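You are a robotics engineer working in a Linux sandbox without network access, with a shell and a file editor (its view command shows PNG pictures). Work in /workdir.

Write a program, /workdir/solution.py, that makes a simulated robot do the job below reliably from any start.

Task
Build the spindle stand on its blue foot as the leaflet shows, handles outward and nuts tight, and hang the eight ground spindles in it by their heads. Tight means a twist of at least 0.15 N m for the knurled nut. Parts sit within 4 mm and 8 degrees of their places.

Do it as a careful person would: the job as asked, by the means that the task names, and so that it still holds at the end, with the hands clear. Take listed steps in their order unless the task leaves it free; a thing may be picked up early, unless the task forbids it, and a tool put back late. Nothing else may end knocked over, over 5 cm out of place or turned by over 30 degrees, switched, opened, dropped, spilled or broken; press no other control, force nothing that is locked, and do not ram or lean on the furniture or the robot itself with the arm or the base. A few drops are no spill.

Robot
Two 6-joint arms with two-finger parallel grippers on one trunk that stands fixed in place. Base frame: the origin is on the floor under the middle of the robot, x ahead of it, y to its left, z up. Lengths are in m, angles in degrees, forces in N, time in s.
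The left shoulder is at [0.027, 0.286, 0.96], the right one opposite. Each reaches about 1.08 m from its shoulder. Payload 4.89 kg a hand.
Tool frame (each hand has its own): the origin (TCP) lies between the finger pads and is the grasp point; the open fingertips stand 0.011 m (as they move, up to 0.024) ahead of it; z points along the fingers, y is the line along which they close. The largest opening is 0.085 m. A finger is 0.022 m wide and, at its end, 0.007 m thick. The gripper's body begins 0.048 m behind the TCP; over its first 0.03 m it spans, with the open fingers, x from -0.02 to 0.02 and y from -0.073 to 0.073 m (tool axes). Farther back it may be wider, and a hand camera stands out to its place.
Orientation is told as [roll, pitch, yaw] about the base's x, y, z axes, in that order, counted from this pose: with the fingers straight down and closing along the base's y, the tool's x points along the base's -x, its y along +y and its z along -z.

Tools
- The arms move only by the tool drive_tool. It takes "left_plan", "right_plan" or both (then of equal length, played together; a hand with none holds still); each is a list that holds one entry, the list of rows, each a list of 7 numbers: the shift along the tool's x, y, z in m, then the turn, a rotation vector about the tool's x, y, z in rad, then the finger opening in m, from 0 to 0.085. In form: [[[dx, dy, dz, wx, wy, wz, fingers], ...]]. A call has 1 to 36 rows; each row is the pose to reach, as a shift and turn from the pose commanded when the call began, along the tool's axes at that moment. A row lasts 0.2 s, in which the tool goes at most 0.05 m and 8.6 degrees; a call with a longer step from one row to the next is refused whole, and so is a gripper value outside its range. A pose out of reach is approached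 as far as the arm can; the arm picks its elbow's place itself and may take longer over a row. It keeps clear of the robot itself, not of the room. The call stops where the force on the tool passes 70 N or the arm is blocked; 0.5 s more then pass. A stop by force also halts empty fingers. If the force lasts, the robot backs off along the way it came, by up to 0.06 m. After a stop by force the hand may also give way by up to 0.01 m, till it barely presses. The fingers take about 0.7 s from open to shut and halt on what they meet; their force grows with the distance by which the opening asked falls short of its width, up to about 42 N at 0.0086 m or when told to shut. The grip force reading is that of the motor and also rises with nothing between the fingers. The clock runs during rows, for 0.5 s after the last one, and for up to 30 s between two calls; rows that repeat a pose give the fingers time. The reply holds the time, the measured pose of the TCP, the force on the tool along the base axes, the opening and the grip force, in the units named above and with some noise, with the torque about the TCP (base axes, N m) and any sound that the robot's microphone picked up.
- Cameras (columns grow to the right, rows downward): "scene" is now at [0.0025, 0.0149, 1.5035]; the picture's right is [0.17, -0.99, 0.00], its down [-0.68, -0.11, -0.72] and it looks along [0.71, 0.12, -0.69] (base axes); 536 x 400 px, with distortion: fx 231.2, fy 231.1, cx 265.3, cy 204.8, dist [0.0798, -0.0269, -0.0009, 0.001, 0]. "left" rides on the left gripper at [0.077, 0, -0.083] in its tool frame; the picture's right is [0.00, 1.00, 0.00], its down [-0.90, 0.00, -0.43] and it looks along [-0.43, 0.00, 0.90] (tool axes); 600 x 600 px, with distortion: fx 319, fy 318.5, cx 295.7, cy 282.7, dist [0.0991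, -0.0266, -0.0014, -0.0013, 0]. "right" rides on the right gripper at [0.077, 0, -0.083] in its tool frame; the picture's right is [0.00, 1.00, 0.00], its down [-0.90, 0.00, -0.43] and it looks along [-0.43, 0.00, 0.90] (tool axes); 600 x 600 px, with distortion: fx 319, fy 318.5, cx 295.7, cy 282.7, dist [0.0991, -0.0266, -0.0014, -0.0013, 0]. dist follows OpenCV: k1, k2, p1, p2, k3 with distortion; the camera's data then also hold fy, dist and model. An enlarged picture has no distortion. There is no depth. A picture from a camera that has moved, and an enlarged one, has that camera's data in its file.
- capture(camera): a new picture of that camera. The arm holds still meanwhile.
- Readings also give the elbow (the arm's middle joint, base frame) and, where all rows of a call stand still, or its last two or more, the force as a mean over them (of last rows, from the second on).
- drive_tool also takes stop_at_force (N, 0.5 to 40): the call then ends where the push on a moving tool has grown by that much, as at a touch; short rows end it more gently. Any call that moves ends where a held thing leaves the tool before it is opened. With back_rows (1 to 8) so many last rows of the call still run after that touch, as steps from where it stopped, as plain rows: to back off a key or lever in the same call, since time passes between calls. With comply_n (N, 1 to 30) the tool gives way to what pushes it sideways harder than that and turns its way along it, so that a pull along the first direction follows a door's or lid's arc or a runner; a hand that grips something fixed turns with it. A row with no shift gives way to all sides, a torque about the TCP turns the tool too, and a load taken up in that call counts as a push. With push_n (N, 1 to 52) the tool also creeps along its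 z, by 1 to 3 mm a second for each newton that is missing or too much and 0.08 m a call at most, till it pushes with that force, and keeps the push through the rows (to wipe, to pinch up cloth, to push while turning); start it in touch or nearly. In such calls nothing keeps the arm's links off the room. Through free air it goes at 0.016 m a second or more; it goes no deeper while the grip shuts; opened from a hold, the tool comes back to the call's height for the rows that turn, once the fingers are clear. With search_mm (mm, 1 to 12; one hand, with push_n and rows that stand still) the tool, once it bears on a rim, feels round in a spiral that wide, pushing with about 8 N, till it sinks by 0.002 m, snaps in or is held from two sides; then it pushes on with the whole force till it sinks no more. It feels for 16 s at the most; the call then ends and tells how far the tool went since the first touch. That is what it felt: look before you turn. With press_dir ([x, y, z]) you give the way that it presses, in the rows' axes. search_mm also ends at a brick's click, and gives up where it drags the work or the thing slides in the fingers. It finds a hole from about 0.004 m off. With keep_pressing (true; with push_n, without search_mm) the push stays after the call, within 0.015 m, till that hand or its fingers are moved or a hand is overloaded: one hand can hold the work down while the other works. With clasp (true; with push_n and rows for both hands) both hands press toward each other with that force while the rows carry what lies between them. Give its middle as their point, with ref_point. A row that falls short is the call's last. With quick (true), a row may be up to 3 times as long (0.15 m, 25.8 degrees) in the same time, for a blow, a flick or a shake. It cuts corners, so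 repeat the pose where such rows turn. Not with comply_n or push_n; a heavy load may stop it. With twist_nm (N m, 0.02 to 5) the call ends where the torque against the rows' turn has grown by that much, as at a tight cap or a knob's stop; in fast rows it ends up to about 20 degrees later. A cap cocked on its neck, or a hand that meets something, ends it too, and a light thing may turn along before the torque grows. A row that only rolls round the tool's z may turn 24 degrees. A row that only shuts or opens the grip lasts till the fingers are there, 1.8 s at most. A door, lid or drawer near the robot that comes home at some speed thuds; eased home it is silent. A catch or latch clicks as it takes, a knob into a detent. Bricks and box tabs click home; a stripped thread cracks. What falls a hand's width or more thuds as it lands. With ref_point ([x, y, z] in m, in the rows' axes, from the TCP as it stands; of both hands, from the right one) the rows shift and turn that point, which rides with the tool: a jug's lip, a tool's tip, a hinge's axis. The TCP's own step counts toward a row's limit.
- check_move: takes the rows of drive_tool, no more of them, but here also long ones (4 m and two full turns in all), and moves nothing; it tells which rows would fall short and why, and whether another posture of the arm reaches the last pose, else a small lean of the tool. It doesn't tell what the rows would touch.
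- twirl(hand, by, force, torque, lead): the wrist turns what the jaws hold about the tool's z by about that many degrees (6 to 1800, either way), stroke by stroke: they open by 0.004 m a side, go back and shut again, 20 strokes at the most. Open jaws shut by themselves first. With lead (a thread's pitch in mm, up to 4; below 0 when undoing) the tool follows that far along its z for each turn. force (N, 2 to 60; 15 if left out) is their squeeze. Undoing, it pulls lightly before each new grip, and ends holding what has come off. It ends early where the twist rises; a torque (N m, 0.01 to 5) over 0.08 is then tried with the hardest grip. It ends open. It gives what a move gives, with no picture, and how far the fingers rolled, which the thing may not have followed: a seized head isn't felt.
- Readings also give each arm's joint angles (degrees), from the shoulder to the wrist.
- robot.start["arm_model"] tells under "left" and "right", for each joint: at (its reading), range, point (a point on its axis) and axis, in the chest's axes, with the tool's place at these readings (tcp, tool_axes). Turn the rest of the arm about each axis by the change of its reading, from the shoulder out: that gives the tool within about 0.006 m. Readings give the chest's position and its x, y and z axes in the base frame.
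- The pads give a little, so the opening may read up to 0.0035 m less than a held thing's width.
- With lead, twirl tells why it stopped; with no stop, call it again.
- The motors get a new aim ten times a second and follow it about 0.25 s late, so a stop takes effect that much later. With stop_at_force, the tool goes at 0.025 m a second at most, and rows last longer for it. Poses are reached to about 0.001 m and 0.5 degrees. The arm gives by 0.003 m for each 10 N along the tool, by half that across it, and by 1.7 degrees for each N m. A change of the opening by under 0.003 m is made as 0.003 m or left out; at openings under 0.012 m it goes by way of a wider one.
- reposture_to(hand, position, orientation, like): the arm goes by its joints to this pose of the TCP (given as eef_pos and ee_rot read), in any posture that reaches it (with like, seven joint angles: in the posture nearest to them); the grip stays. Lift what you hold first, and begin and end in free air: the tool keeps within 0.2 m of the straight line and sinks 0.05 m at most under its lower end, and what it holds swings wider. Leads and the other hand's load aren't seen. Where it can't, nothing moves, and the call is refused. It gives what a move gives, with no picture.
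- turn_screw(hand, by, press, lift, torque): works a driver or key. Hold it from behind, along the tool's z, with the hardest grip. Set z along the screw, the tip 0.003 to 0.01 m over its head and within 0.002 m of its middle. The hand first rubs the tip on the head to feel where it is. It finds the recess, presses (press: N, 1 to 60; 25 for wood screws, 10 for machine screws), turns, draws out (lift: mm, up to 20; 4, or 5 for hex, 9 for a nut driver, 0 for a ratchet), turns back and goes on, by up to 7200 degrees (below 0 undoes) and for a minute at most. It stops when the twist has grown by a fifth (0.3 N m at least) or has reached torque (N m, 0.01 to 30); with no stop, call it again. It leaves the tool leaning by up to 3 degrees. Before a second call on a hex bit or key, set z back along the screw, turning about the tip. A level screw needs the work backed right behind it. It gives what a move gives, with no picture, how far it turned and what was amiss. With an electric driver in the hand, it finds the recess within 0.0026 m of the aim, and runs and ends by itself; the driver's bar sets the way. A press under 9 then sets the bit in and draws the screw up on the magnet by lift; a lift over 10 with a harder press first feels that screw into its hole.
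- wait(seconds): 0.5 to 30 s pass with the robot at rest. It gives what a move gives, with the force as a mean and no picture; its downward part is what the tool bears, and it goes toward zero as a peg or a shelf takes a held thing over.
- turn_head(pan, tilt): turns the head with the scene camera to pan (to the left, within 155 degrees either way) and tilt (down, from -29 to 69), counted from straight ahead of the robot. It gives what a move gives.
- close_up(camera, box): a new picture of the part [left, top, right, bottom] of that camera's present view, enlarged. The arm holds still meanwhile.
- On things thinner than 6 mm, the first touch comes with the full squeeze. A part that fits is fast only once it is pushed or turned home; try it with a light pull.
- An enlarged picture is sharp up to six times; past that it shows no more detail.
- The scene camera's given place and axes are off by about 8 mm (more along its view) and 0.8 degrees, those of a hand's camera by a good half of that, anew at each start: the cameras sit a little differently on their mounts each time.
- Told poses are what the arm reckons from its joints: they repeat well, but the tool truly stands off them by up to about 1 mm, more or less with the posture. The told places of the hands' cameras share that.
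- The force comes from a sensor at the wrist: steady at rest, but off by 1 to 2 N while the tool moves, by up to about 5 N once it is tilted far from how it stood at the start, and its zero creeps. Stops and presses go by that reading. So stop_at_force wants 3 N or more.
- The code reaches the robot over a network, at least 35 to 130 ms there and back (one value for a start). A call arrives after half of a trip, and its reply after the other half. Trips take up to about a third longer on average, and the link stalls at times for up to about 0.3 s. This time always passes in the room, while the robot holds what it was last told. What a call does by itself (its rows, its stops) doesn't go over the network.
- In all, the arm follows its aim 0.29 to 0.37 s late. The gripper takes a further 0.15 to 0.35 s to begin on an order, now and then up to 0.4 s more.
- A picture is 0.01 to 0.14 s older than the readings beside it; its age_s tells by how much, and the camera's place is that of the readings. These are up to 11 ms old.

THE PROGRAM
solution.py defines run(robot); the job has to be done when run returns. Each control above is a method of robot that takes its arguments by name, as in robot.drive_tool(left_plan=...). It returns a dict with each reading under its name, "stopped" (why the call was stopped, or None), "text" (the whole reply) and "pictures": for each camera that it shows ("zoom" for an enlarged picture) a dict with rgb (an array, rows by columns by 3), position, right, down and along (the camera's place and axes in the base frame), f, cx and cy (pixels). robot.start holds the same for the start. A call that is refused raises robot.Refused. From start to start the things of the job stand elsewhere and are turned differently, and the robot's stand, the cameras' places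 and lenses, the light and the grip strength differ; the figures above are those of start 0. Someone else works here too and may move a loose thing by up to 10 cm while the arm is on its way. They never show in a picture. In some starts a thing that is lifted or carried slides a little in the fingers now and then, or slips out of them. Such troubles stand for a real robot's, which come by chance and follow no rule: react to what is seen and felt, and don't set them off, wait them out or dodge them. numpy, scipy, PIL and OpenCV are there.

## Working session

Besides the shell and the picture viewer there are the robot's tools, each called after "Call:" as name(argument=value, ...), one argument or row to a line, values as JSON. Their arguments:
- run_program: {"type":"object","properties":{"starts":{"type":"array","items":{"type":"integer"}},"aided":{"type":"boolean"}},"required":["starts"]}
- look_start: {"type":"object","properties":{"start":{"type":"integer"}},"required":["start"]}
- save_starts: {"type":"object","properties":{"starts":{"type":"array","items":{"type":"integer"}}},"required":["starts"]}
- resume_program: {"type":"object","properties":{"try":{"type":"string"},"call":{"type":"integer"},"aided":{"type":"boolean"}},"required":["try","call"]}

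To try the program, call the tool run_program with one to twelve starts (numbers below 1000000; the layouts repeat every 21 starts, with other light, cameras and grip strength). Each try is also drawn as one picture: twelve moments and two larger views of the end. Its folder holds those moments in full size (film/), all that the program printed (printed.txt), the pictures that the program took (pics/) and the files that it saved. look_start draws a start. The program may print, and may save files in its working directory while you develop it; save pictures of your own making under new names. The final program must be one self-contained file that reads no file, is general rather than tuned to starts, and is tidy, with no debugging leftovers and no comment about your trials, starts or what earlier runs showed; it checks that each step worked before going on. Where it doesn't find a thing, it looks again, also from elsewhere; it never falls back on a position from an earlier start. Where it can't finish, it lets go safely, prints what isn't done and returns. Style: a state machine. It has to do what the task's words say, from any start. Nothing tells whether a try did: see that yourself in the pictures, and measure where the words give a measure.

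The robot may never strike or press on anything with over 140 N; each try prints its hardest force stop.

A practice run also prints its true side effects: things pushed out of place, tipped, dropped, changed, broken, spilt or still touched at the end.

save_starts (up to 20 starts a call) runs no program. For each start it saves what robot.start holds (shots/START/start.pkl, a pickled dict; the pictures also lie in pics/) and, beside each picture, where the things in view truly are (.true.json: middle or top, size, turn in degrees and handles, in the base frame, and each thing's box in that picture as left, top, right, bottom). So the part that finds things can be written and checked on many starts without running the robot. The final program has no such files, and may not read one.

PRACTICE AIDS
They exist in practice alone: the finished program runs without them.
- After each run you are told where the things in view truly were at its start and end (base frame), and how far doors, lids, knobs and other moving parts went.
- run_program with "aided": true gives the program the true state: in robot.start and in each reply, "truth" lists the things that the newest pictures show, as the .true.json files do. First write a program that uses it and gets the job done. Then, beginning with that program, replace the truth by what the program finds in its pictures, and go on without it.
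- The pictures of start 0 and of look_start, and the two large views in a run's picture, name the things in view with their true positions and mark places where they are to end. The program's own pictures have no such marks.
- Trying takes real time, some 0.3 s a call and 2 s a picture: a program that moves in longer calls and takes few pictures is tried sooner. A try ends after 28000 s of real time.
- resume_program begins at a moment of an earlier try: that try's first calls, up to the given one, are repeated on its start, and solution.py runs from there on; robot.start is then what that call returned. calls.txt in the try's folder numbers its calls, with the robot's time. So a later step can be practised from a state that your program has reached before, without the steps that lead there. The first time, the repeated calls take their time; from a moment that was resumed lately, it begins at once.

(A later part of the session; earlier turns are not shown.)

```bash
cd /workdir && cat src/57_rods.py src/60_foot.py src/62_legs.py
```

```text
# ---------------------------------------------------------------- legs and spindles that lie about


class Rod:
    """A kind of long steel part, made of pieces (length, width); its frame lies at its lower end, z along it."""

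    def __init__(self, name, pieces, width, spins):
        self.name, self.width, self.spins = name, width, spins
        self.length = sum(length for length, _ in pieces)
        marks, start = [], 0.0
        for length, breadth in pieces:
            for z, side in product(np.arange(start + 0.003, start + length - 0.002, 0.005), (-1, 1)):
                marks += [(z, side * (breadth / 2 - 0.002), 1), (z, side * (breadth / 2 + 0.002), -1)]
            start += length
        for inside, side in product((0.002, 0.004), (-0.001, 0.001)):
            marks += [(z, side, weight) for z, weight in ((inside, 1), (-inside, -1), (start - inside, 1), (start + inside, -1))]
        self.marks = np.array(marks)

    def middle(self, pose):
        return pose(self.length / 2 * Z)

    def outline(self, pose):
        return pose(box_corners(0.008, 0.008, -0.002, self.length + 0.002))


LEG = Rod("leg", [(LEG_BAR, 0.014), (LEG_LENGTH - LEG_BAR, 0.005)], LEG_SIDE, range(0, 360, 90))
SPINDLE = Rod("spindle", [(SHANK, SHANK_WIDTH), (SPINDLE_LENGTH - SHANK, HEAD_WIDTH)], SHANK_WIDTH, range(0, 360, 15))
ROD_CLEARANCE = 0.009


def steel_map(view, known):
    """The picture as a map of how much each point looks like steel, without the known parts."""
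    view = copy(view)
    red, blue, _ = tints(view.smooth(0.8))
    steel = np.clip((blue + 0.19) / 0.06, 0, 1) * (blue < 0.25) * (np.abs(red) < 0.17)
    steel = cv2.morphologyEx(steel, cv2.MORPH_OPEN, np.ones((3, 3))) - cv2.morphologyEx(steel, cv2.MORPH_OPEN, np.ones((41, 41)))
    view.image = cv2.GaussianBlur(steel, (0, 0), 0.8)
    for corners in known:
        view.hide(corners)
    return view


def silhouette(maps, marks, starts, ends):
    """How well rods that run from these starts toward these ends fit the steel in the best three maps, up to 1."""
    along, scores = unit(ends - starts)[:, None], []
    for view in maps:
        across = unit(np.cross(along, starts[:, None] - view.pose.p))
        pixels = view.project(starts[:, None] + along * marks[:, :1] + across * marks[:, 1:2])
        scores.append(np.where(view.shows(pixels), sample(view.image, pixels), 0.3) @ marks[:, 2])
    return 2 * np.sort(scores, axis=0)[-3:].mean(0) / len(marks)


def rod_along(maps, rod, view, streak, top):
    """The two ends of the rod that one map shows as a streak and that fits all maps best; and its score."""
    heights = top + np.arange(0.003, 0.165, 0.004)[:, None]
    rays = streak([[-0.04, 0, 0], [0.04, 0, 0]]) - view.pose.p
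    first, second = (view.pose.p + ray * (heights - view.pose.p[2]) / ray[2] for ray in rays)
    a, b = np.repeat(first, len(second), 0), np.tile(second, (len(first), 1))
    middles, along = (a + b) / 2, unit(b - a)
    plain = rod.marks[(rod.marks[:, 0] > 0.01) & (rod.marks[:, 0] < 0.07)]
    line = silhouette(maps, plain, middles - 0.04 * along, middles).argmax()
    middles = middles[line] + np.arange(-0.07, 0.07, 0.003)[:, None] * along[line]
    fits, chance = [], np.random.default_rng(0)
    for way in (along[line], -along[line]):
        trials = middles[:, None] + np.outer([-0.5, 0.5], way) * rod.length
        for spread in (0.004, 0.003, 0.003, 0.002, 0.0015, 0.001, 0.0007, 0.0005):
            scores = silhouette(maps, rod.marks, trials[:, 0], trials[:, 1])
            ends = trials[np.argsort(-scores)[:6]].mean(0)
            trials = ends + spread * chance.normal(size=(200, 2, 3))
        fits.append((ends, scores.max()))
    return max(fits, key=lambda fit: fit[1])


def rods_in(maps, rod, centre, half, top):
    """The poses of the rods that the maps show round a place, each with its score; the best first."""
    fits, found = [], []
    for view, height in product(maps, (0.018, 0.11)):
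        plan = Plan(at_height(centre, top + height), half, 0.002)
        steel, seen = plan.colours(view)
        votes = (2 * steel - 1) * seen
        for _ in range(2):
            streak, score = plan.match(votes, [(0.0, 0.0, 0.04, rod.width / 2)], range(0, 180, 4), 0.006)
            votes[(np.abs(streak.inverse()(plan.points))[..., :2] < [0.1, rod.width]).all(-1)] = 0
            if score > 0.25:
                fits.append(rod_along(maps, rod, view, streak, top))
    for (start, end), score in sorted(fits, key=lambda fit: -fit[1]):
        along, middle = unit(end - start), (start + end) / 2
        aside = unit(np.cross(Z if abs(along[2]) < 0.8 else X, along))
        if norm(level(middle - centre)) < 1.2 * half and all(norm(middle - rod.middle(pose)) > 0.04 for pose, _ in found):
            found.append((Pose(start, np.column_stack([np.cross(aside, along), aside, along])), score))
    note(rod.name + "s", [(rod.middle(pose), pose.R[:, 2], round(score, 2)) for pose, score in found[:3]])
    return found


def steel_maps(bench, arm, target, distance):
    """Maps of the steel round a place, from all sides, without the parts that are where they belong."""
    legs = bench.standing_legs + [bench.stand @ leg_place(k) for k in bench.legs_in]
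    spindles = [bench.rack @ SPINDLE_SLOTS[k] for k in bench.racked_spindles]
    spindles += [bench.stand @ spindle_place(k) for k in bench.spindles_in]
    leaflet = (bench.rack @ Pose([0.34, -0.04, 0]))(box_corners(0.08, 0.26, -0.01, 0.12))
    known = [*map(LEG.outline, legs), *map(SPINDLE.outline, spindles), leaflet]
    return [steel_map(view, known) for view in bench.views(bench.call_up(arm), target, distance, FROM_ALL_ROUND)]


def find_rod(bench, rod):
    """Search the bench for a leg or a spindle that lies about, and measure it from near by; or None."""
    places = [(bench.left, bench.stand([0, 0.04, -FOOT_HEIGHT])), (bench.right, bench.rack([0.04, 0.04, 0]))]
    places = places[::1 if rod is LEG else -1]
    places += [(bench.left, bench.stand([-0.26, 0.04, -FOOT_HEIGHT])), (bench.right, bench.rack([0.04, -0.2, 0]))]
    for arm, target in places:
        for rough, score in rods_in(steel_maps(bench, arm, target, 0.33), rod, target, 0.24, arm.top)[:2]:
            if score > 0.3:
                near = rod.middle(rough)
                eye = bench.nearer_arm(near)
                for pose, score in rods_in(steel_maps(bench, eye, near, 0.22), rod, near, 0.07, eye.top)[:1]:
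                    if score > 0.42:
                        return pose.shifted((bench.top - eye.top) * Z)
    return None


def rod_hold(station, lean, bite, roll, width):
    """The hand's pose on an upright rod: leaning from straight down, its fingertips `bite` past the axis."""
    axes = tool_axes(0, lean, roll)
    return Pose(station * Z + (bite - fingertip_lead(width)) * axes[:, 2], axes)


def rod_grasps(bench, arm, rod, pose, ways):
    """The grasps on a loose rod for which there is room, the plainest first, each with its hold and width."""
    grasps, pose = [], pose.shifted((arm.top - bench.top) * Z)
    for (station, lean, bite, roll), spin in product(ways, rod.spins):
        width = HEAD_WIDTH if rod is SPINDLE and station > SHANK else rod.width
        hold = rod_hold(station, lean, bite, roll, width)
        grasp = pose @ Pose(np.zeros(3), about(Z, spin)) @ hold
        if grasp.R[2, 2] < -0.3 and not arm.failed_at(grasp):
            grasps.append((grasp, hold, width, 12 * abs(station - 0.07) - 60 * bite + 2 * grasp.R[2, 2] + abs(grasp.R[2, 1])))
    things, roomy = among_nuts(bench, arm), []
    for grasp, hold, width, cost in grasps:
        gap = room([grasp, grasp.shifted(-0.02 * grasp.R[:, 2])], width + ROD_CLEARANCE, things).min()
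        if gap > 0.0003:
            roomy.append((cost + 0.3 * cramp(gap), grasp, hold, width))
    for _, grasp, hold, width in sorted(roomy, key=lambda choice: choice[0]):
        if bench.allows(arm, grasp, grasp.shifted(-0.035 * grasp.R[:, 2]), grasp.shifted(0.07 * Z)):
            yield grasp, hold, width


def resting_pose(bench, arm, rod, held):
    """The hand's pose for laying a rod down: a leg in the foot's tray, a spindle in a free slot."""
    if rod is LEG:
        middles = [bench.stand @ Pose(-0.024 * Z, about(Z, turn)) for turn in (0, 180)]
        beds = [middle @ Pose(-0.075 * X, about(Y, 90)) for middle in middles]
    else:
        beds = [bench.rack @ slot for k, slot in reversed(list(enumerate(SPINDLE_SLOTS))) if k not in bench.racked_spindles]
        beds += [bed @ Pose(rod.length * Z, about(X, 180)) for bed in beds]
    hold = held.inverse()
    hold = Pose(np.zeros(3), about(Z, -heading(hold.R[:, 2] - 0.1 * hold.R[:, 0]))) @ hold
    for raised, bed, over in product((0, 15, 30, 45), beds, (0.002, 0.012)):
        place = (bed @ Pose(np.zeros(3), about(Y, -raised)) @ hold).shifted(over * Z)
        if room([place], 0.024, bench.all_things(arm))[0] > 0.0003 and bench.allows(arm, place, place.shifted(0.05 * Z)):
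            return place.shifted(-over * Z)
    raise Setback(f"there is no place to lay the {rod.name} down")


def take_rod(bench, arm, rod, grasp, hold, width):
    """Take a loose rod, down to what it lies on; returns its pose in the hand."""
    bench.go(bench.call_up(arm), grasp.shifted(-0.035 * grasp.R[:, 2]), width + ROD_CLEARANCE)
    take(arm, grasp.shifted(0.002 * grasp.R[:, 2]), 0.035, width, slack=0.005)
    held = Pose((arm.pose.inverse()(grasp.p) @ Z) * Z) @ hold.inverse()
    arm.load = held(rod_points(rod.length))
    lift(arm, 0.05 * Z, rod.name)
    return held


def move_rod(bench, rod, pose):
    """Take a loose rod in any way, and lay it where it can be taken in the right way."""
    stations = (0.07, 0.05, 0.09, 0.03, 0.012, 0.11 if rod is LEG else 0.126)
    ways = list(product(stations, range(60, 121, 10), (0.0, 0.003, 0.008), (0, 180)))
    for arm in sorted((bench.left, bench.right), key=lambda arm: norm(rod.middle(pose) - arm.base)):
        for grasp, hold, width in islice(rod_grasps(bench, arm, rod, pose, ways), 30):
            try:
                place = resting_pose(bench, arm, rod, hold.inverse())
            except Setback:
                continue
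            if abs((place @ hold.inverse()).R[2, 2]) < 0.3:
                note("move rod", arm.side, hold.p, grasp.R[:, 2], place.p, place.R[:, 2])
                held = take_rod(bench, arm, rod, grasp, hold, width)
                return set_down(bench, arm, place @ hold.inverse() @ held.inverse())
    raise Setback(f"there is no way to take hold of the {rod.name}")


# ---------------------------------------------------------------- step 1: the foot


def plate_hold(stand):
    """Where the left hand will have to be to set the plate on a stand at this pose."""
    return Pose(stand([0, -0.05, PLATE_TOP]), tool_axes(stand.yaw + 90, 90, 90))


def in_reach(bench, stand):
    """Whether the left hand can do all the steps on a stand at this pose."""
    places = [*(CORNERS + 0.2 * Z), *(HOLES + 0.29 * Z)]
    above = [Pose(stand(place), tool_axes(stand.yaw + 90)) for place in places]
    return abs(wrap(stand.yaw + 90)) < 25 and bench.left.reaches(plate_hold(stand), *above)


def place_for_foot(bench, views):
    """A free spot to turn the foot on, and the pose between the boards in which to build on it."""
    def taken(rgb):
        red, blue, _ = tints(rgb)
        return is_wood(rgb) | is_green(rgb) | is_yellow(rgb) | ((blue > 0.1) & (red > -0.15))

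    plan = Plan(at_height(bench.rack([0, 0.3, 0]), bench.top + BOARD_HEIGHT), 0.32, 0.004)
    under_foot = (np.abs(bench.stand.inverse()(plan.points))[..., :2] < [0.135, 0.09]).all(-1)
    filled = ((plan.votes(views, taken) > 0) & ~under_foot).astype(np.uint8)
    filled = cv2.morphologyEx(filled, cv2.MORPH_OPEN, np.ones((3, 3), np.uint8))
    free = cv2.distanceTransform(1 - filled, cv2.DIST_L2, 5) * plan.cell
    ahead = plan.points[..., 0] - bench.rack.p[0]
    aside = plan.points[..., 1] - plan.points[..., 1].mean()
    worth = np.minimum(free, 0.17) - 0.3 * np.abs(ahead) - 0.05 * np.abs(aside)
    pivot = plan.points.reshape(-1, 3)[worth.argmax()]
    for forward, yaw in product(np.arange(0.02, 0.1, 0.01), (-90, -82)):
        x = min(bench.rack.p[0] - 0.02, 0.72) + forward
        row = np.abs(plan.points[:, 0, 0] - x).argmin()
        y = plan.points[row, (np.minimum(free[row], 0.18) - 0.3 * np.abs(plan.points[row, :, 1] - pivot[1])).argmax(), 1]
        goal = Pose([x, y, bench.stand.p[2]], about(Z, yaw))
        if in_reach(bench, goal.shifted(-0.012 * X)):
            return at_height(pivot, goal.p[2]), goal
    raise Setback("there is no place for the foot within reach")


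def slide_foot(bench, pivot, goal):
    """Take the foot by a socket and walk it to the goal, turning it on the way at `pivot`.

    The fingers cannot twist it against its friction outright, so it is kept gliding to and fro
    along the line from the socket to its middle, which takes no twist.
    """
    arm, foot = bench.left, bench.stand
    turn = wrap(goal.yaw - foot.yaw, 180)
    if abs(turn) < 20:
        pivot = (foot.p + goal.p) / 2
    stations = [(foot.p, 0.0), (pivot, 0.0), (pivot, turn), (goal.p, turn)]
    way = []
    for (p, a), (q, b) in zip(stations, stations[1:]):
        steps = int(np.ceil(max(norm(q - p) / 0.007, abs(b - a) / 4, 1)))
        way += [Pose(p + (q - p) * t, about(Z, foot.yaw + a + (b - a) * t)) for t in np.arange(1, steps + 1) / steps]

    def merit(hold):
        poses = [pose @ hold for pose in [foot] + way[::-max(len(way) // 5, 1)]]
        postures = [arm.posture(pose) for pose in poses + [poses[0].shifted(0.08 * Z)]]
        if any(q is None for q in postures) or np.ptp([q[5] for q in postures]) > np.pi:
            return -np.inf
        gap = room([pose.shifted(0.03 * Z) for pose in poses], 0.05, bench.tall_things()).min()
        return min(gap, 0.03) - 0.004 * abs(postures[0][5]) - 0.02 * norm(poses[0].p - arm.base)

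    holds = [Pose(corner + 0.007 * Z, tool_axes(head)) for corner in CORNERS for head in (0, 90, 180, 270)]
    hold = max(holds, key=merit)
    if merit(hold) == -np.inf:
        raise Setback("the foot is out of reach")
    bench.go(arm, (foot @ hold).shifted(0.035 * Z), 0.05)
    socket = foot @ Pose(level(hold.p))
    seen, share = follow([arm.look()], socket_shape, socket, 0.006, 0, leeway(0.003, 0.003))
    if share < 0.5:
        raise Setback("the foot is no longer where it was")
    take(arm, (foot @ hold).shifted(seen.p - socket.p), 0.035, 0.024)
    held = foot.inverse() @ arm.pose
    strokes = [pose @ Pose(0.011 * (-1) ** k * unit(level(held.p))) for k, pose in enumerate(way)] + way[-1:]
    stopped = arm.play([pose @ held for pose in strokes for _ in range(2)])
    note("slid", arm.width, arm.reading("wrist_torque"))
    bench.stand = arm.pose @ held.inverse()
    arm.grip(0.038)
    arm.shift(0.06 * Z)
    if stopped:
        raise Setback("the foot stuck")


def measure_foot(bench):
    """Look at the bare foot again; keeps its pose with x to the robot's right."""
    for view in bench.views(bench.left, bench.stand.p, 0.27):
        foot = bench.foot_in(view, bench.stand.p, 0.3)
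        if foot is not None:
            foot = refine([view], foot_with([]), Pose(at_height(foot.p, bench.top + FOOT_HEIGHT), about(Z, foot.yaw)),
                          leeway(0.003, 0.003, yaw=2))
            bench.stand = Pose(foot.p, about(Z, wrap(foot.yaw + 90, 180) - 90))
            return
    raise Setback("the foot was lost from view")


# ---------------------------------------------------------------- step 2: the legs

LEG_SLIDE = 0.03


def leg_end(eye):
    """A leg's lower end: its outline and the lower edges of the faces that are turned to the eye."""
    faces = [out for out in (X, -X, Y, -Y) if eye @ out > 0.02]
    runs = [0.005 * np.cross(Z, out) for out in faces]
    return joined([bar_outline(eye, 0.006, 0.001, 0.02, 12),
                   *(segment(0.0057 * out - run, 0.0057 * out + run, out - Z, 10, -1) for out, run in zip(faces, runs))])


def held_leg(eye):
    return joined([leg_end(eye), leg_shape(eye)])


def leg_slide(view, leg):
    """How far a leg has slid down: to where the plain face that it turns to the camera ends."""
    face = max((X, -X, Y, -Y), key=lambda out: out @ leg.inverse()(view.pose.p))
    run = np.arange(0.03, -0.09, -0.001)
    strip = 0.006 * face + run[:, None, None] * Z + np.linspace(-0.004, 0.004, 5)[None, :, None] * np.cross(Z, face)
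    colours = sample(view.smooth(1), view.project(leg(strip)))
    change = contrast(colours[:-4], colours[4:], 0, colours[:10].mean()).mean(1)
    first = int(np.argmax(change > 0.07))
    return -run[first + change[first:first + 3].argmax() + 2]


def leg_in_hand(view, leg):
    """Measure the leg in the fingers, which may have slid down in them."""
    slide = leg_slide(view, leg)
    if abs(slide) > 0.004:
        leg = leg @ Pose(-slide * Z)
    leg = refine([view], held_leg, leg, leeway(0.001, 0.001, 0.002, 1, 1), (0.003, 0.002, 0.001))
    note("leg in hand", slide * 1e3, leg.tilt, agreement([view], leg_end, leg))
    return leg


def find_legs(bench):
    """Find the legs that stand in the rack, with the left camera."""
    missing, shares = len(CORNERS) - len(bench.legs_in), []
    for view in bench.views(bench.left, bench.rack([0.02, 0, 0.06]), 0.33):
        guess = Pose(at_height(bench.rack.p, bench.top + BOARD_HEIGHT), bench.rack.R)
        rack, share = follow([view], rack_shape, guess, 0.018, 3, leeway(0.002, 0.002, yaw=1))
        if share > 0.3:
            bench.rack = rack
            shares.append([agreement([view], leg_shape, rack @ slot, 0.001) for slot in LEG_SLOTS])
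            note("legs", rack.p, rack.yaw, share, np.array(shares[-1]))
            if (np.max(shares, 0) > 0.65).sum() >= missing:
                break
    if not shares:
        raise Setback("the rack is no longer where it was")
    best = np.max(shares, 0)
    bench.standing_legs = [bench.rack @ LEG_SLOTS[k] for k in sorted(np.argsort(-best)[:missing]) if best[k] > 0.55]


def leg_grasp(bench, leg):
    """A grasp on a standing leg, with the hand leaning no more than its reach needs."""
    for lean, height, head in product(range(40, 66, 5), (0.07, 0.085, 0.1), (0, -90)):
        axes = tool_axes(leg.yaw + head, lean)
        grasp = Pose(leg(height * Z) - 0.008 * axes[:, 2], axes)
        before = grasp.shifted(-0.045 * axes[:, 2])
        lowest = grasp.shifted(-0.006 * Z)
        if (bench.allows(bench.left, grasp, grasp.shifted(0.04 * Z))
                and room([lowest, before], 0.035, bench.all_things(bench.left)).min() > 0.008
                and lowest(CAMERA)[2] > bench.stand.p[2] + 0.034):
            return grasp
    raise Setback("the leg is out of reach")


def carry_leg(arm, held):
    """See how the leg sits in the fingers now, and leave room under it for sliding; returns its pose in the hand."""
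    check_hold(arm, LEG_SIDE, "leg")
    held = arm.pose.inverse() @ leg_in_hand(arm.look(), arm.pose @ held)
    arm.load = held(rod_points(LEG_LENGTH + LEG_SLIDE) - LEG_SLIDE * Z)
    return held


def fetch_leg(bench):
    """Take the nearest leg from the rack; returns its pose in the hand."""
    arm = bench.left
    leg = bench.standing_legs.pop(0)
    grasp = leg_grasp(bench, leg)
    bench.go(arm, grasp.shifted(-0.045 * grasp.R[:, 2]), 0.035)
    seen, share = follow([arm.look()], leg_shape, leg, 0, 0, leeway(0.0005, 0.001))
    note("leg", (seen.p - leg.p) * 1e3, share)
    if share < 0.4:
        raise Setback("the leg is no longer where it was")
    take(arm, grasp.shifted(seen.p - leg.p), 0.04, LEG_SIDE)
    held = arm.pose.inverse() @ seen
    lift(arm, (BLOCK_HEIGHT + LEG_SLIDE + 0.015) * Z, "leg")
    slid = carry_leg(arm, held)
    if norm(slid.p - held.p) > 0.005:
        lift(arm, norm(slid.p - held.p) * Z, "leg")
    return slid


def fetch_lying_leg(bench, leg):
    """Take a leg that lies flat as it will be held over its socket; returns its pose in the hand, or None."""
    arm = bench.left
    seat = bench.stand @ leg_place(first_missing(range(len(CORNERS)), bench.legs_in)) @ Pose(np.zeros(3), about(Z, 90))
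    ways = list(product((0.095, 0.105), (65, 60), (-0.001, 0.002), [0]))
    for grasp, hold, width in rod_grasps(bench, arm, LEG, leg, ways if abs(leg.tilt - 90) < 3 else []):
        if bench.allows(arm, seat @ hold) and room([seat @ hold], 0.035, bench.all_things(arm))[0] > 0.002:
            note("lying leg", hold.p, grasp.R[:, 2])
            held = take_rod(bench, arm, LEG, grasp, hold, width)
            arm.load = held(rod_points(LEG_LENGTH + LEG_SLIDE) - LEG_SLIDE * Z)
            return held
    return None


def seat_leg(bench, held, corner):
    """Put the leg in the hand into a socket."""
    arm = bench.left
    socket = bench.stand @ Pose(CORNERS[corner])

    def hand_over(height):
        """The hand's pose that puts the leg upright, square with the socket and this high over it."""
        poses = [socket @ Pose(height * Z, about(Z, turn)) @ held.inverse() for turn in (0, 90, 180, 270)]
        return max(poses, key=lambda pose: pose.R[0, 2])

    def depth():
        return (socket.p - (arm.pose @ held).p)[2]

    bench.go(arm, hand_over(0.07))
    held = carry_leg(arm, held)
    arm.move(hand_over(0.025), step=0.02)
    check_hold(arm, LEG_SIDE, "leg")
    view = arm.look()
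    socket, share = follow([view], socket_shape, socket, 0.005, 0, leeway(0.002, 0.002))
    note("hover", (socket.p - bench.stand(CORNERS[corner])) * 1e3, share)
    if share < 0.5:
        raise Setback("the socket is no longer where it was")
    held = arm.pose.inverse() @ leg_in_hand(view, arm.pose @ held)
    for attempt in range(8):
        arm.settle(hand_over(0.003), held.p, within=0.0003)
        touched = arm.shift(-0.015 * Z, step=0.003, stop_at_force=5)
        note("down", touched, ((arm.pose @ held).p - socket.p) * 1e3, arm.force)
        if depth() > 0.006:
            break
        check_hold(arm, LEG_SIDE, "leg")
        view = arm.look_at([socket(0.014 * d) for d in (X, -X, Y, -Y)] + [socket(0.02 * Z)], 6)
        socket = refine([view], socket_shape, socket, leeway(0.0005, 0.0005))
        leg = arm.pose @ held
        end = scan([view], leg_end, Pose(at_height(leg.p, socket.p[2]), leg.R), 0.009, step=0.0005)
        end = refine([view], leg_end, end, leeway(0.001, 0.001), (0.0008, 0.0005))
        note("touch", (end.p - socket.p) * 1e3, agreement([view], socket_shape, socket), agreement([view], leg_end, end))
        if attempt and norm(level(end.p - leg.p)) > 0.0025:
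            # So large a change after the first touch means that the leg has swung in the fingers.
            pads = arm.pose(0.008 * Z)
            end = Pose(end.p, rotation(swing(leg.p - pads, end.p - pads)) @ end.R)
        held = arm.pose.inverse() @ end
        if attempt >= 3 and norm(end.p - socket.p) < 0.001:
            arm.feel(6, 0.001)
            if depth() > 0.003:
                break
        arm.shift(0.004 * Z)
    else:
        raise Setback("the leg would not enter its socket")
    arm.shift(-(SOCKET_DEPTH + 0.005 - depth()) * Z, step=0.004, stop_at_force=10)
    if depth() < 0.01:
        raise Setback("the leg sticks in its socket")
    if depth() < SOCKET_DEPTH - 0.004:
        arm.feel(20, 0.001)
    note("home", ((arm.pose @ held).p - socket.p) * 1e3, arm.force)
    arm.grip(0.035)
    arm.shift(-0.06 * arm.pose.R[:, 2])
    place = socket @ Pose(-SOCKET_DEPTH * Z)
    leg, share = follow([arm.look()], leg_shape, place, 0, 0, leeway(0.0005, 0.0005, 0.003, 0.5, 0.5))
    note("seated", (leg.p - place.p) * 1e3, leg.tilt, share)
    if share < 0.5 or norm(leg.p - place.p) > 0.003:
        raise Setback("the leg does not stand in its socket")
```

```bash
cd /workdir && cat src/64_plate.py src/66_handles.py src/70_spindles.py
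```

```text
# ---------------------------------------------------------------- step 3: the plate

PLATE_CORNERS = box_corners(0.108, 0.064, -PLATE_THICKNESS, 0.0)
PINCH_PLAY, TIPPING = 0.007, 0.052


def find_plate(bench):
    """Look for the plate, first where it is laid out, and measure it from several sides."""
    arm = bench.left
    for place in ([-0.33, 0.12, 0], [-0.05, 0.05, 0], [-0.3, -0.1, 0]):
        for wide in bench.views(arm, bench.stand(place), 0.4):
            views, patches = [wide], [patch_of(wide, is_yellow, 25)]
            if patches[0] is None:
                continue
            near = wide.at_height(np.argwhere(patches[0]).mean(0)[::-1], bench.top + 0.04)
            for view in bench.views(arm, near, 0.3, FROM_THE_FRONT[::-1]):
                views, patches = views + [view], patches + [patch_of(view, is_yellow, 25)]
                guess = fit_patches(views, patches, PLATE_CORNERS) if len(views) > 2 else None
                plate, share = best_fit(views, plate_shape, [guess], leeway(0.002, 0.002, 0.003, 1.5, 1, 1))
                if share > 0.5:
                    return plate
    raise Setback("the plate was not found")


def pinch(slant, bite, roll, play=0.0):
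    """The hand's pose astride an edge, in a frame on the edge's lower side with y into the plate; and its opening."""
    forward, upward = about(X, -slant) @ Y, about(X, -slant) @ Z
    opening = (PLATE_THICKNESS - bite * forward[2]) / forward[1] + play
    place = (bite - fingertip_lead(opening)) * forward + (opening / 2 - min(play, 0.0015)) * upward
    return Pose(place, tool_axes(90, 90 - slant, roll)), opening


def over_studs(bench, stand, held):
    """The pose of the plate over the studs, turned so that the left hand can hold it there; or None."""
    overs = [stand @ Pose((STUD_TIP + PLATE_THICKNESS + 0.008) * Z, about(Z, turn)) for turn in (0, 180)]
    for over in sorted(overs, key=lambda over: norm((over @ held.inverse()).p - bench.left.base)):
        hands = [(over @ held.inverse()).shifted(-down * Z) for down in (0.0, 0.04)]
        if bench.allows(bench.left, *hands) and room(hands, 0.03, bench.tall_things()).min() > 0.003:
            return over
    return None


def plate_pinch(bench, plate):
    """The plainest pinch for which there is room: its edge in the plate's frame, and its slant, bite and roll."""
    arm, choices = bench.left, []
    edges = [Pose(about(Z, turn) @ [aside, -half, -PLATE_THICKNESS], about(Z, turn))
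             for turn, half in ((0, 0.064), (90, 0.108), (180, 0.064), (270, 0.108))
             for aside in (0.0, 0.03, -0.03, 0.05, -0.05, 0.068, -0.068) if abs(aside) + half < 0.14]
    for edge, slant, bite, roll in product(edges, range(0, 56, 5), (0.018, 0.013), (90, -90)):
        hold, opening = pinch(slant, bite, roll, PINCH_PLAY)
        grasp = plate @ edge @ hold
        wanted = np.interp((plate @ edge).p[2] - bench.top, [0.04, 0.1], [45, 0])
        cost = abs(90 - angle_between(grasp.R[:, 2], -Z) - wanted) / 25 + 25 * norm(edge.p) - 150 * bite + 0.2 * (roll < 0)
        if grasp.R[2, 2] < 0.05 and not arm.failed_at(grasp):
            choices.append((cost, grasp, opening, edge, (slant, bite, roll)))
    things = bench.all_things(arm)
    for cost, grasp, opening, edge, (slant, bite, roll) in sorted(choices, key=lambda choice: choice[0]):
        way_in = [grasp.shifted(-back * grasp.R[:, 2]) for back in (0.0, 0.02, 0.05)]
        tipped, held = tipping(plate, edge, slant, bite, roll)
        if (room([*way_in, tipped[-1]], opening, things).min() > 0.001 and bench.allows(arm, grasp, way_in[-1], tipped[-1])
                and over_studs(bench, bench.stand, held) is not None):
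            note("pinch", edge.p, slant, bite, roll, grasp.R[:, 2])
            return edge, (slant, bite, roll)
    raise Setback("there is no way to take hold of the plate")


def tipping(plate, edge, slant, bite, roll):
    """The hand's way as the pinched edge rises and the plate tips into the fingers; and the plate's pose in the hand."""
    across = -2 * (edge.p @ edge.R[:, 1]) - 0.009
    turns = [about(X, -np.degrees(TIPPING / across) * slant / 45 * t) for t in np.arange(1, 11) / 10]
    way = [plate @ edge @ Pose(across * (Y - turn @ Y), turn) @ pinch(slant * (1 - t), bite, roll)[0]
           for turn, t in zip(turns, np.arange(1, 11) / 10)]
    return way, (edge @ pinch(0, bite, roll)[0]).inverse()


def fetch_plate(bench):
    """Pinch an edge of the plate from a slant and tip it up into the fingers; returns its pose in the hand."""
    arm, plate = bench.left, find_plate(bench)
    if bench.rails is None and plate.tilt < 2 and abs(plate.p[2] - PLATE_THICKNESS - RAIL_HEIGHT - bench.top) < 0.003:
        bench.rails = Pose(plate.p, about(Z, wrap(plate.yaw + 90, 180) - 90))
    edge, how = plate_pinch(bench, plate)
    hold, opening = pinch(*how, PINCH_PLAY)
    before, near = (hold @ Pose([0, 0, -back]) for back in (0.047, 0.017))
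    bench.go(arm, plate @ edge @ before, opening)
    seen, share = follow([arm.look()], plate_shape, plate, 0, 0, leeway(0.001, 0.001, 0.001, yaw=0.5))
    note("plate close", (seen.p - plate.p) * 1e3, share)
    if share < 0.4:
        raise Setback("the plate is no longer where it was")
    met = arm.play([seen @ edge @ near.shifted(-0.003 * Z), seen @ edge @ hold], stop_at_force=7)
    if met or arm.grip(0) < PLATE_THICKNESS - 0.002:
        note("met", (arm.pose.p - (seen @ edge @ hold).p) * 1e3, arm.width, arm.force)
        arm.failed_grasps.append(seen @ edge @ hold)
        arm.opening = opening
        arm.move(seen @ edge @ before, step=0.01)
        raise Setback("the fingers could not take hold")
    way, held = tipping(seen, edge, *how)
    arm.play(way)
    note("tipped", arm.width, arm.force, arm.reading("wrist_torque"))
    arm.last_grasp = arm.pose
    arm.load = held(np.array(list(product(np.linspace(-0.105, 0.105, 7), (-0.06, 0.0, 0.06), (-0.003,)))))
    raised = way[-1].turned(swing((way[-1] @ held).R[:, 2], Z) * (seen.tilt < 25)).shifted(0.02 * Z)
    arm.move(raised if bench.allows(arm, raised) else way[-1].shifted(0.03 * Z), step=0.004)
    note("lifted", arm.width, arm.force, arm.reading("wrist_torque"))
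    check_hold(arm, PLATE_THICKNESS, "plate")
    return held


def seat_plate(bench, held):
    """Lower the plate over the four studs, guided by the right camera."""
    arm, eye = bench.left, bench.right
    middle = bench.stand(PLATE_TOP * Z)
    views = [bench.view(eye, middle, 0.3, lean=20, turn=turn) for turn in (-10, 35)]
    stand, share = follow(views, foot_with(bench.legs_in), bench.stand, 0.006, 1, leeway(0.002, 0.002, 0.001, yaw=1))
    note("stand by right", stand.p, stand.yaw, share)
    if share < 0.5:
        raise Setback("the stand is no longer where it was")
    over = over_studs(bench, stand, held)
    if over is None:
        raise Setback("the hand cannot bring the plate over the studs")
    bench.go(arm, over @ held.inverse())
    for _ in range(6):
        check_hold(arm, PLATE_THICKNESS, "plate")
        view = eye.look()
        plate = scan([view], plate_shape, arm.pose @ held, 0.012, 4, 0.005)
        plate, share = follow([view], plate_shape, plate, 0, 0, leeway(0.002, 0.002, 0.003, 2, 2, 2))
        held = arm.pose.inverse() @ plate
        miss = max(norm(level(plate(corner) - over(corner))) for corner in CORNERS)
        note("plate in hand", (plate.p - over.p) * 1e3, plate.yaw - over.yaw, plate.tilt, share, miss)
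        if miss > 0.001 or plate.tilt > 0.7:
            arm.settle(over @ held.inverse(), held.p, within=0.0004)
            continue
        arm.shift(-0.041 * Z, step=0.005, stop_at_force=8)
        note("lowered", ((arm.pose @ held).p - stand.p) * 1e3, arm.force, arm.reading("wrist_torque"))
        if (arm.pose @ held).p[2] < stand.p[2] + STUD_TIP - 0.008:
            break
        arm.move(over @ held.inverse(), step=0.01)
    else:
        raise Setback("the plate would not go over the studs")
    arm.grip(0.03)
    arm.shift(-0.05 * arm.pose.R[:, 2])
    place = stand @ Pose(PLATE_TOP * Z)
    plate, share = follow([eye.look()], plate_shape, place, 0, 0, leeway(0.002, 0.002, 0.003, 2, 2, 2))
    note("plate seated", (plate.p - place.p) * 1e3, plate.tilt, share)
    if share < 0.45 or norm(plate.p - place.p) > 0.004 or plate.tilt > 2:
        raise Setback("the plate does not lie on the legs")


# ---------------------------------------------------------------- step 4: the handles

HANDLE_CORNERS = np.vstack([box_corners(0.009, 0.062, -BAR_HEIGHT, 0.0),
                            [(x, side * y, -0.005) for x, y in ((0.0375, 0.022), (0.034, 0.0305)) for side in (-1, 1)]])


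def handle_in(bench, view, near, half):
    """The rough pose of a loose handle that a picture shows on the bench or on the plate, or None."""
    for end in bench.handles_on:
        view.hide(handle_place(bench.stand, end)(1.1 * HANDLE_CORNERS + 0.004 * np.sign(HANDLE_CORNERS + 0.005 * Z)))
    fits = [find_flat([view], is_green, HANDLE_BOXES, at_height(near, height + 0.007), half, 0.002, np.arange(0, 360, 6), 0.008)
            for height in (bench.top + BOARD_HEIGHT, bench.stand.p[2] + PLATE_TOP)]
    pose, score = max(fits, key=lambda fit: fit[1])
    note("handle", pose.p, pose.yaw, [round(fit[1], 2) for fit in fits])
    return pose.shifted(0.003 * Z) if score > 0.35 else None


def handle_guesses(views, flat):
    """Rough poses of a handle: by its outline, and at some tilts from the place where it would lie flat."""
    yield fit_patches(views, [patch_of(view, is_green, near=flat.p) for view in views], HANDLE_CORNERS)
    for roll, pitch in ((0, 0), (12, 0), (-12, 0), (0, 15), (0, -15)):
        yield scan(views[::-1], handle_shape, displaced(flat, leeway(roll=roll, pitch=pitch)), 0.006, 4, 0.009)


def find_handle(bench):
    """Find a handle that is not in its place, and measure it from several sides."""
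    arm = bench.left
    for place in ([-0.33, 0.0, 0], [0.0, 0.0, 0], [-0.5, 0.0, 0]):
        target = at_height(bench.stand(place), bench.top)
        for wide in bench.views(arm, target, 0.38):
            flat, views = handle_in(bench, wide, target, 0.33), []
            for view in bench.views(arm, flat.p, 0.27, ((25, -40, 1), (0, 0, 1), (25, 40, 1))) if flat else []:
                views.append(view)
                flat = handle_in(bench, view, flat.p, 0.17) or flat
                guesses = handle_guesses(views, flat) if len(views) > 1 else []
                handle, share = best_fit(views, handle_shape, guesses, leeway(0.003, 0.003, 0.003, 6, 8, 3))
                if share > (0.7 if len(views) == 2 else 0.55):
                    return handle
    raise Setback("no handle was found")


def handle_place(stand, end):
    """The pose of the handle at one end (1 or -1) of the stand, its loop outward."""
    return stand @ Pose([0.095 * end, 0, HANDLE_TOP], about(Z, 90 - 90 * end))


def handle_grasp(bench, handle):
    """The plainest grasp on a handle's bar that has room and suits a free end of the stand.

    Returns the grasp, the opening for it, the handle's pose in the hand once the jaws
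    have turned it square with them, and that end.
    """
    arm, ends = bench.left, [end for end in HANDLE_ENDS if end not in bench.handles_on]
    ways = sorted(product((90, -90), range(-45, 46, 15), (0, 0.02, -0.02, 0.035, -0.035), range(-14, 15, 7)),
                  key=lambda way: abs(way[1]) / 20 + abs(way[2]) / 0.02 + abs(way[3]) / 6)
    for margin, (head, lean, aside, twist) in product((0.01, 0.001), ways):
        axes = tool_axes(head, lean)
        corner = fingertip_lead(BAR_WIDTH) * axes[:, 2] - 0.011 * abs(axes[2, 0]) * Z
        hold = Pose(aside * Y + (0.0015 - BAR_HEIGHT) * Z - corner, axes)
        grasp = handle @ hold.turned(np.radians(twist) * Z, aside * Y)
        opening = BAR_WIDTH + 0.011 + 0.022 * np.sin(np.radians(abs(twist)))
        way_in = [grasp.shifted(-back * grasp.R[:, 2]) for back in (0.004, 0.03, 0.06, 0.09)]
        if (arm.failed_at(grasp) or room(way_in, opening, bench.tall_things()).min() < margin
                or room(way_in, opening, bench.all_things(arm)).min() < 0.0003 or not bench.allows(arm, *way_in[::3])):
            continue
        for end in ends:
            places = [(handle_place(bench.stand, end) @ hold).turned(np.radians(slack) * Z) for slack in (-3, 3)]
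            if bench.allows(arm, *places, places[0].shifted(0.06 * Z)):
                note("handle grasp", head, lean, aside, twist, end)
                return grasp, opening, hold.inverse(), end
    raise Setback("there is no way to take hold of the handle")


def fetch_handle(bench):
    """Take a handle by its bar; returns its pose in the hand and the end of the stand that it is for."""
    arm, handle = bench.left, find_handle(bench)
    grasp, opening, held, end = handle_grasp(bench, handle)
    bench.go(arm, grasp.shifted(-0.03 * grasp.R[:, 2]), opening)
    seen, share = follow([arm.look()], handle_shape, handle, 0, 0, leeway(0.001, 0.001, yaw=1))
    note("handle close", (seen.p - handle.p) * 1e3, share)
    if share < 0.4:
        raise Setback("the handle is no longer where it was")
    take(arm, seen @ handle.inverse() @ grasp, 0.03, BAR_WIDTH, slack=0.005)
    arm.load = held(np.array(list(product((0.0, 0.033), np.linspace(-0.058, 0.058, 5), (-0.005,)))))
    lift(arm, 0.03 * unit(Z - arm.pose.R[:, 2]), "handle")
    return held, end


def seat_handle(bench, held, end):
    """Lower the handle in the hand over the two studs at one end of the stand."""
    arm = bench.left
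    above = STUD_TIP - PLATE_TOP + 0.005

    def hand_over():
        return handle_place(bench.stand, end).shifted(above * Z) @ held.inverse()

    bench.go(arm, hand_over())
    for _ in range(6):
        check_hold(arm, BAR_WIDTH, "handle")
        view = arm.look()
        bench.follow_plate(view)
        handle, share = follow([view], handle_shape, arm.pose @ held, 0.006, 1, leeway(0.002, 0.002, 0.002, 3, 1, 1))
        note("handle in hand", (handle.p - (arm.pose @ held).p) * 1e3, handle.tilt, share)
        held = arm.pose.inverse() @ handle
        arm.settle(hand_over(), held.p, within=0.0004)
        arm.shift(-(above + 0.003) * Z, step=0.005, stop_at_force=6)
        height = ((arm.pose @ held).p - handle_place(bench.stand, end).p)[2]
        note("lowered", ((arm.pose @ held).p - handle_place(bench.stand, end).p) * 1e3, arm.force, arm.reading("wrist_torque"))
        if height < 0.012:
            break
        arm.move(hand_over(), step=0.01)
    else:
        raise Setback("the handle would not go over the studs")
    arm.grip(0.03)
    arm.shift(0.05 * Z)
    place = handle_place(bench.stand, end)
    handle, share = follow([arm.look()], handle_shape, place, 0, 0, leeway(0.001, 0.001, 0.002, 2, 2, 1))
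    note("handle seated", (handle.p - place.p) * 1e3, handle.tilt, share)
    if share < 0.4 or norm(handle.p - place.p) > 0.003:
        raise Setback("the handle does not lie on the plate")


# ---------------------------------------------------------------- step 6: the spindles


def head_face(eye):
    """The end face of a spindle's head, with its dark centre hole."""
    return joined([circle(SPINDLE_LENGTH * Z, 0.0045, 24), circle(SPINDLE_LENGTH * Z, 0.0015, 16, 1)])


def tip_shape(eye):
    """A spindle's lower end, seen steeply from above."""
    rim = circle(0.0012 * Z, 0.004, 40)
    return joined([rim[rim.across @ unit(level(eye)) > 0.1], rod_outline(eye, 0.004, 0.002, 0.03, 6)])


def find_spindles(bench):
    """Take stock of the spindles that lie in their slots."""
    for view in bench.views(bench.right, bench.rack([0.07, 0, 0.02]), 0.3):
        if bench.follow_rack(view):
            steel, slides = steel_map(view, []), np.outer(np.arange(-0.006, 0.007, 0.002), Z)
            scores = [silhouette([steel], SPINDLE.marks, (bench.rack @ slot)(slides), (bench.rack @ slot)(slides + Z)).max()
                      for slot in SPINDLE_SLOTS]
            note("slots", np.array(scores))
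            bench.racked_spindles = [k for k, score in enumerate(scores) if score > 0.5]
            return
    raise Setback("the rack is no longer where it was")


def fetch_lying_spindle(bench, spindle):
    """Take a loose spindle as it will be offered to the left hand; returns its pose in the right hand, or None."""
    ways = list(product((0.07, 0.05, 0.03), range(90, 131, 10), (0.0, 0.003, 0.008), [0]))
    for grasp, hold, width in rod_grasps(bench, bench.right, SPINDLE, spindle, ways):
        note("lying spindle", hold.p, grasp.R[:, 2])
        return take_rod(bench, bench.right, SPINDLE, grasp, hold, width)
    return None


def fetch_spindle(bench):
    """Take the spindle nearest to the stand by its shank; returns its pose in the right hand."""
    arm, opening = bench.right, 0.019
    spindle = bench.rack @ SPINDLE_SLOTS[bench.racked_spindles.pop()]
    for lean in range(10, 46, 5):
        axes = tool_axes(heading(spindle.R[:, 2]), lean)
        grasp = Pose(spindle(0.063 * Z) + (0.008 - fingertip_lead(SHANK_WIDTH)) * axes[:, 2], axes)
        if bench.allows(arm, grasp, grasp.shifted(0.12 * Z)):
            break
    else:
        raise Setback("the spindle is out of reach")
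    bench.go(arm, grasp.shifted(-0.035 * grasp.R[:, 2]), opening)
    seen = sight(arm.look(), spindle_shape, spindle, Z, "spindle")
    take(arm, grasp.shifted(seen.p - spindle.p), 0.035, SHANK_WIDTH)
    held = arm.pose.inverse() @ seen
    arm.load = held(rod_points(SPINDLE_LENGTH))
    lift(arm, 0.04 * Z, "spindle")
    return held


def head_grasp(spindle, across):
    """The grasp on a spindle's head from beyond its end, with the camera on the side of `across`."""
    ahead = -spindle.R[:, 2]
    side = unit(across - (across @ ahead) * ahead)
    return Pose(spindle((SHANK + 0.008 + fingertip_lead(HEAD_WIDTH)) * Z),
                np.column_stack([side, np.cross(ahead, side), ahead]))


def pass_spindle(bench, held):
    """Hand the spindle's head from the right hand to the left; returns its pose in the left hand."""
    giver, taker = bench.right, bench.left
    lean = 90 - angle_between(held.R[:, 2], Z)
    for x, tilt, head, y in product((0.04, 0.005, -0.03), (45, 55, 65), (75, 90, 60), (0.04, 0.08, 0.0)):
        offer = Pose(bench.rack([x, y, 0.17]), tool_axes(head, lean + 90 - tilt))
        grasp = head_grasp(offer @ held, offer.R[:, 1])
        before, waiting = (grasp.shifted(-back * grasp.R[:, 2]) for back in (0.035, 0.065))
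        if (bench.allows(giver, offer) and bench.allows(taker, grasp, before, waiting)
                and room([grasp, offer], 0.03, bench.all_things(taker)).min() > 0.015):
            break
    else:
        raise Setback("the hands cannot meet")
    bench.go(giver, offer)
    check_hold(giver, SHANK_WIDTH, "spindle")
    bench.go(taker, waiting, 0.026)
    taker.move(before)
    spindle = giver.pose @ held
    seen, share = find_head(taker.look_at([spindle(0.126 * Z)], 60), spindle, 0.008)
    note("offered", spindle.inverse()(seen.p) * 1e3, share)
    if share < 0.5:
        raise Setback("the spindle's head is not where it should be")
    take(taker, head_grasp(seen, giver.pose.R[:, 1]), 0.035, HEAD_WIDTH)
    note("both", taker.force, giver.force)
    held = taker.pose.inverse() @ seen
    taker.load = held(rod_points(SPINDLE_LENGTH))
    giver.grip(0.03)
    giver.shift(-0.06 * giver.pose.R[:, 2])
    return held


def find_head(view, spindle, reach):
    """A spindle's pose, shifted to where a picture shows its head's face; and how well it does."""
    spindle = scan([view], head_face, spindle, reach, step=0.0005)
    spindle = refine([view], head_face, spindle, leeway(0.001, 0.001, 0.002), (0.0008, 0.0005, 0.0003))
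    return spindle, agreement([view], head_face, spindle, 0.0002)


def hangs(view, mouth):
    """Whether a picture shows a spindle's head resting on the mouth of a hole."""
    place = Pose(mouth - SHANK * Z)
    seen, share = find_head(view, place, 0.002)
    note("  hangs", (seen.p - place.p) * 1e3, share)
    return share > 0.6 and norm(seen.p - place.p) < 0.0035


def hanging_spindle(view, guess):
    """Measure the spindle that hangs from the hand, by its head's face and by its tip."""
    head, share = find_head(view, guess, 0.008)
    if share < 0.5:
        raise Setback("the spindle does not sit in the fingers as it should")
    tip = scan([view], tip_shape, head, 0.004, step=0.0005)
    tip = refine([view], tip_shape, tip, leeway(0.001, 0.001), (0.0008, 0.0005))
    note("spindle in hand", (head.p - guess.p) * 1e3, share, "tip", (tip.p - head.p) * 1e3, agreement([view], tip_shape, tip, 0.0004))
    lean = swing(head.R[:, 2], head(SPINDLE_LENGTH * Z) - tip.p)
    return Pose(tip.p, rotation(lean) @ head.R)


def hang_spindle(bench, held, hole):
    """Lower the spindle in the left hand through a hole until its head rests on the plate."""
    arm = bench.left

    def mouth():
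        return bench.stand(HOLES[hole] + PLATE_TOP * Z)

    def hand_over(height):
        axes = tool_axes(bench.stand.yaw + 90)
        axes = rotation(swing(axes @ held.R[:, 2], Z)) @ axes
        return Pose(mouth() + height * Z - axes @ held.p, axes)

    def depth():
        return (mouth() - (arm.pose @ held).p)[2]

    bench.go(arm, hand_over(0.048))
    for _ in range(4):
        check_hold(arm, HEAD_WIDTH, "spindle")
        spindle = arm.pose @ held
        view = arm.look_at([spindle.p, spindle(SPINDLE_LENGTH * Z), mouth()], 30)
        seen = scan([view], hole_shape, Pose(mouth()), 0.006, step=0.0007)
        seen, share = follow([view], hole_shape, seen, 0, 0, leeway(0.001, 0.001))
        note("hole", (seen.p - mouth()) * 1e3, share)
        if share < 0.6:
            raise Setback("the stand is no longer where it was")
        bench.stand = bench.stand.shifted(seen.p - mouth())
        held = arm.pose.inverse() @ hanging_spindle(view, spindle)
        arm.settle(hand_over(0.004), held.p, within=0.0003)
        touched = arm.shift(-0.013 * Z, step=0.003, stop_at_force=4)
        note("down", touched, ((arm.pose @ held).p - mouth()) * 1e3, arm.force)
        if depth() < 0.005:
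            arm.feel(5, 0.003)
            note("felt", ((arm.pose @ held).p - mouth()) * 1e3, arm.force)
        if depth() > 0.004:
            break
        arm.move(hand_over(0.048), step=0.02)
    else:
        raise Setback("the spindle would not enter its hole")
    arm.shift(-(SHANK + 0.003 - depth()) * Z, step=0.005, stop_at_force=6)
    note("hung", ((arm.pose @ held).p - mouth()) * 1e3, arm.force)
    arm.grip(0.021)
    arm.shift(0.05 * Z)
    if not hangs(arm.look_at([mouth() + 0.014 * Z], 50), mouth()):
        raise Setback("the spindle does not hang by its head")
```

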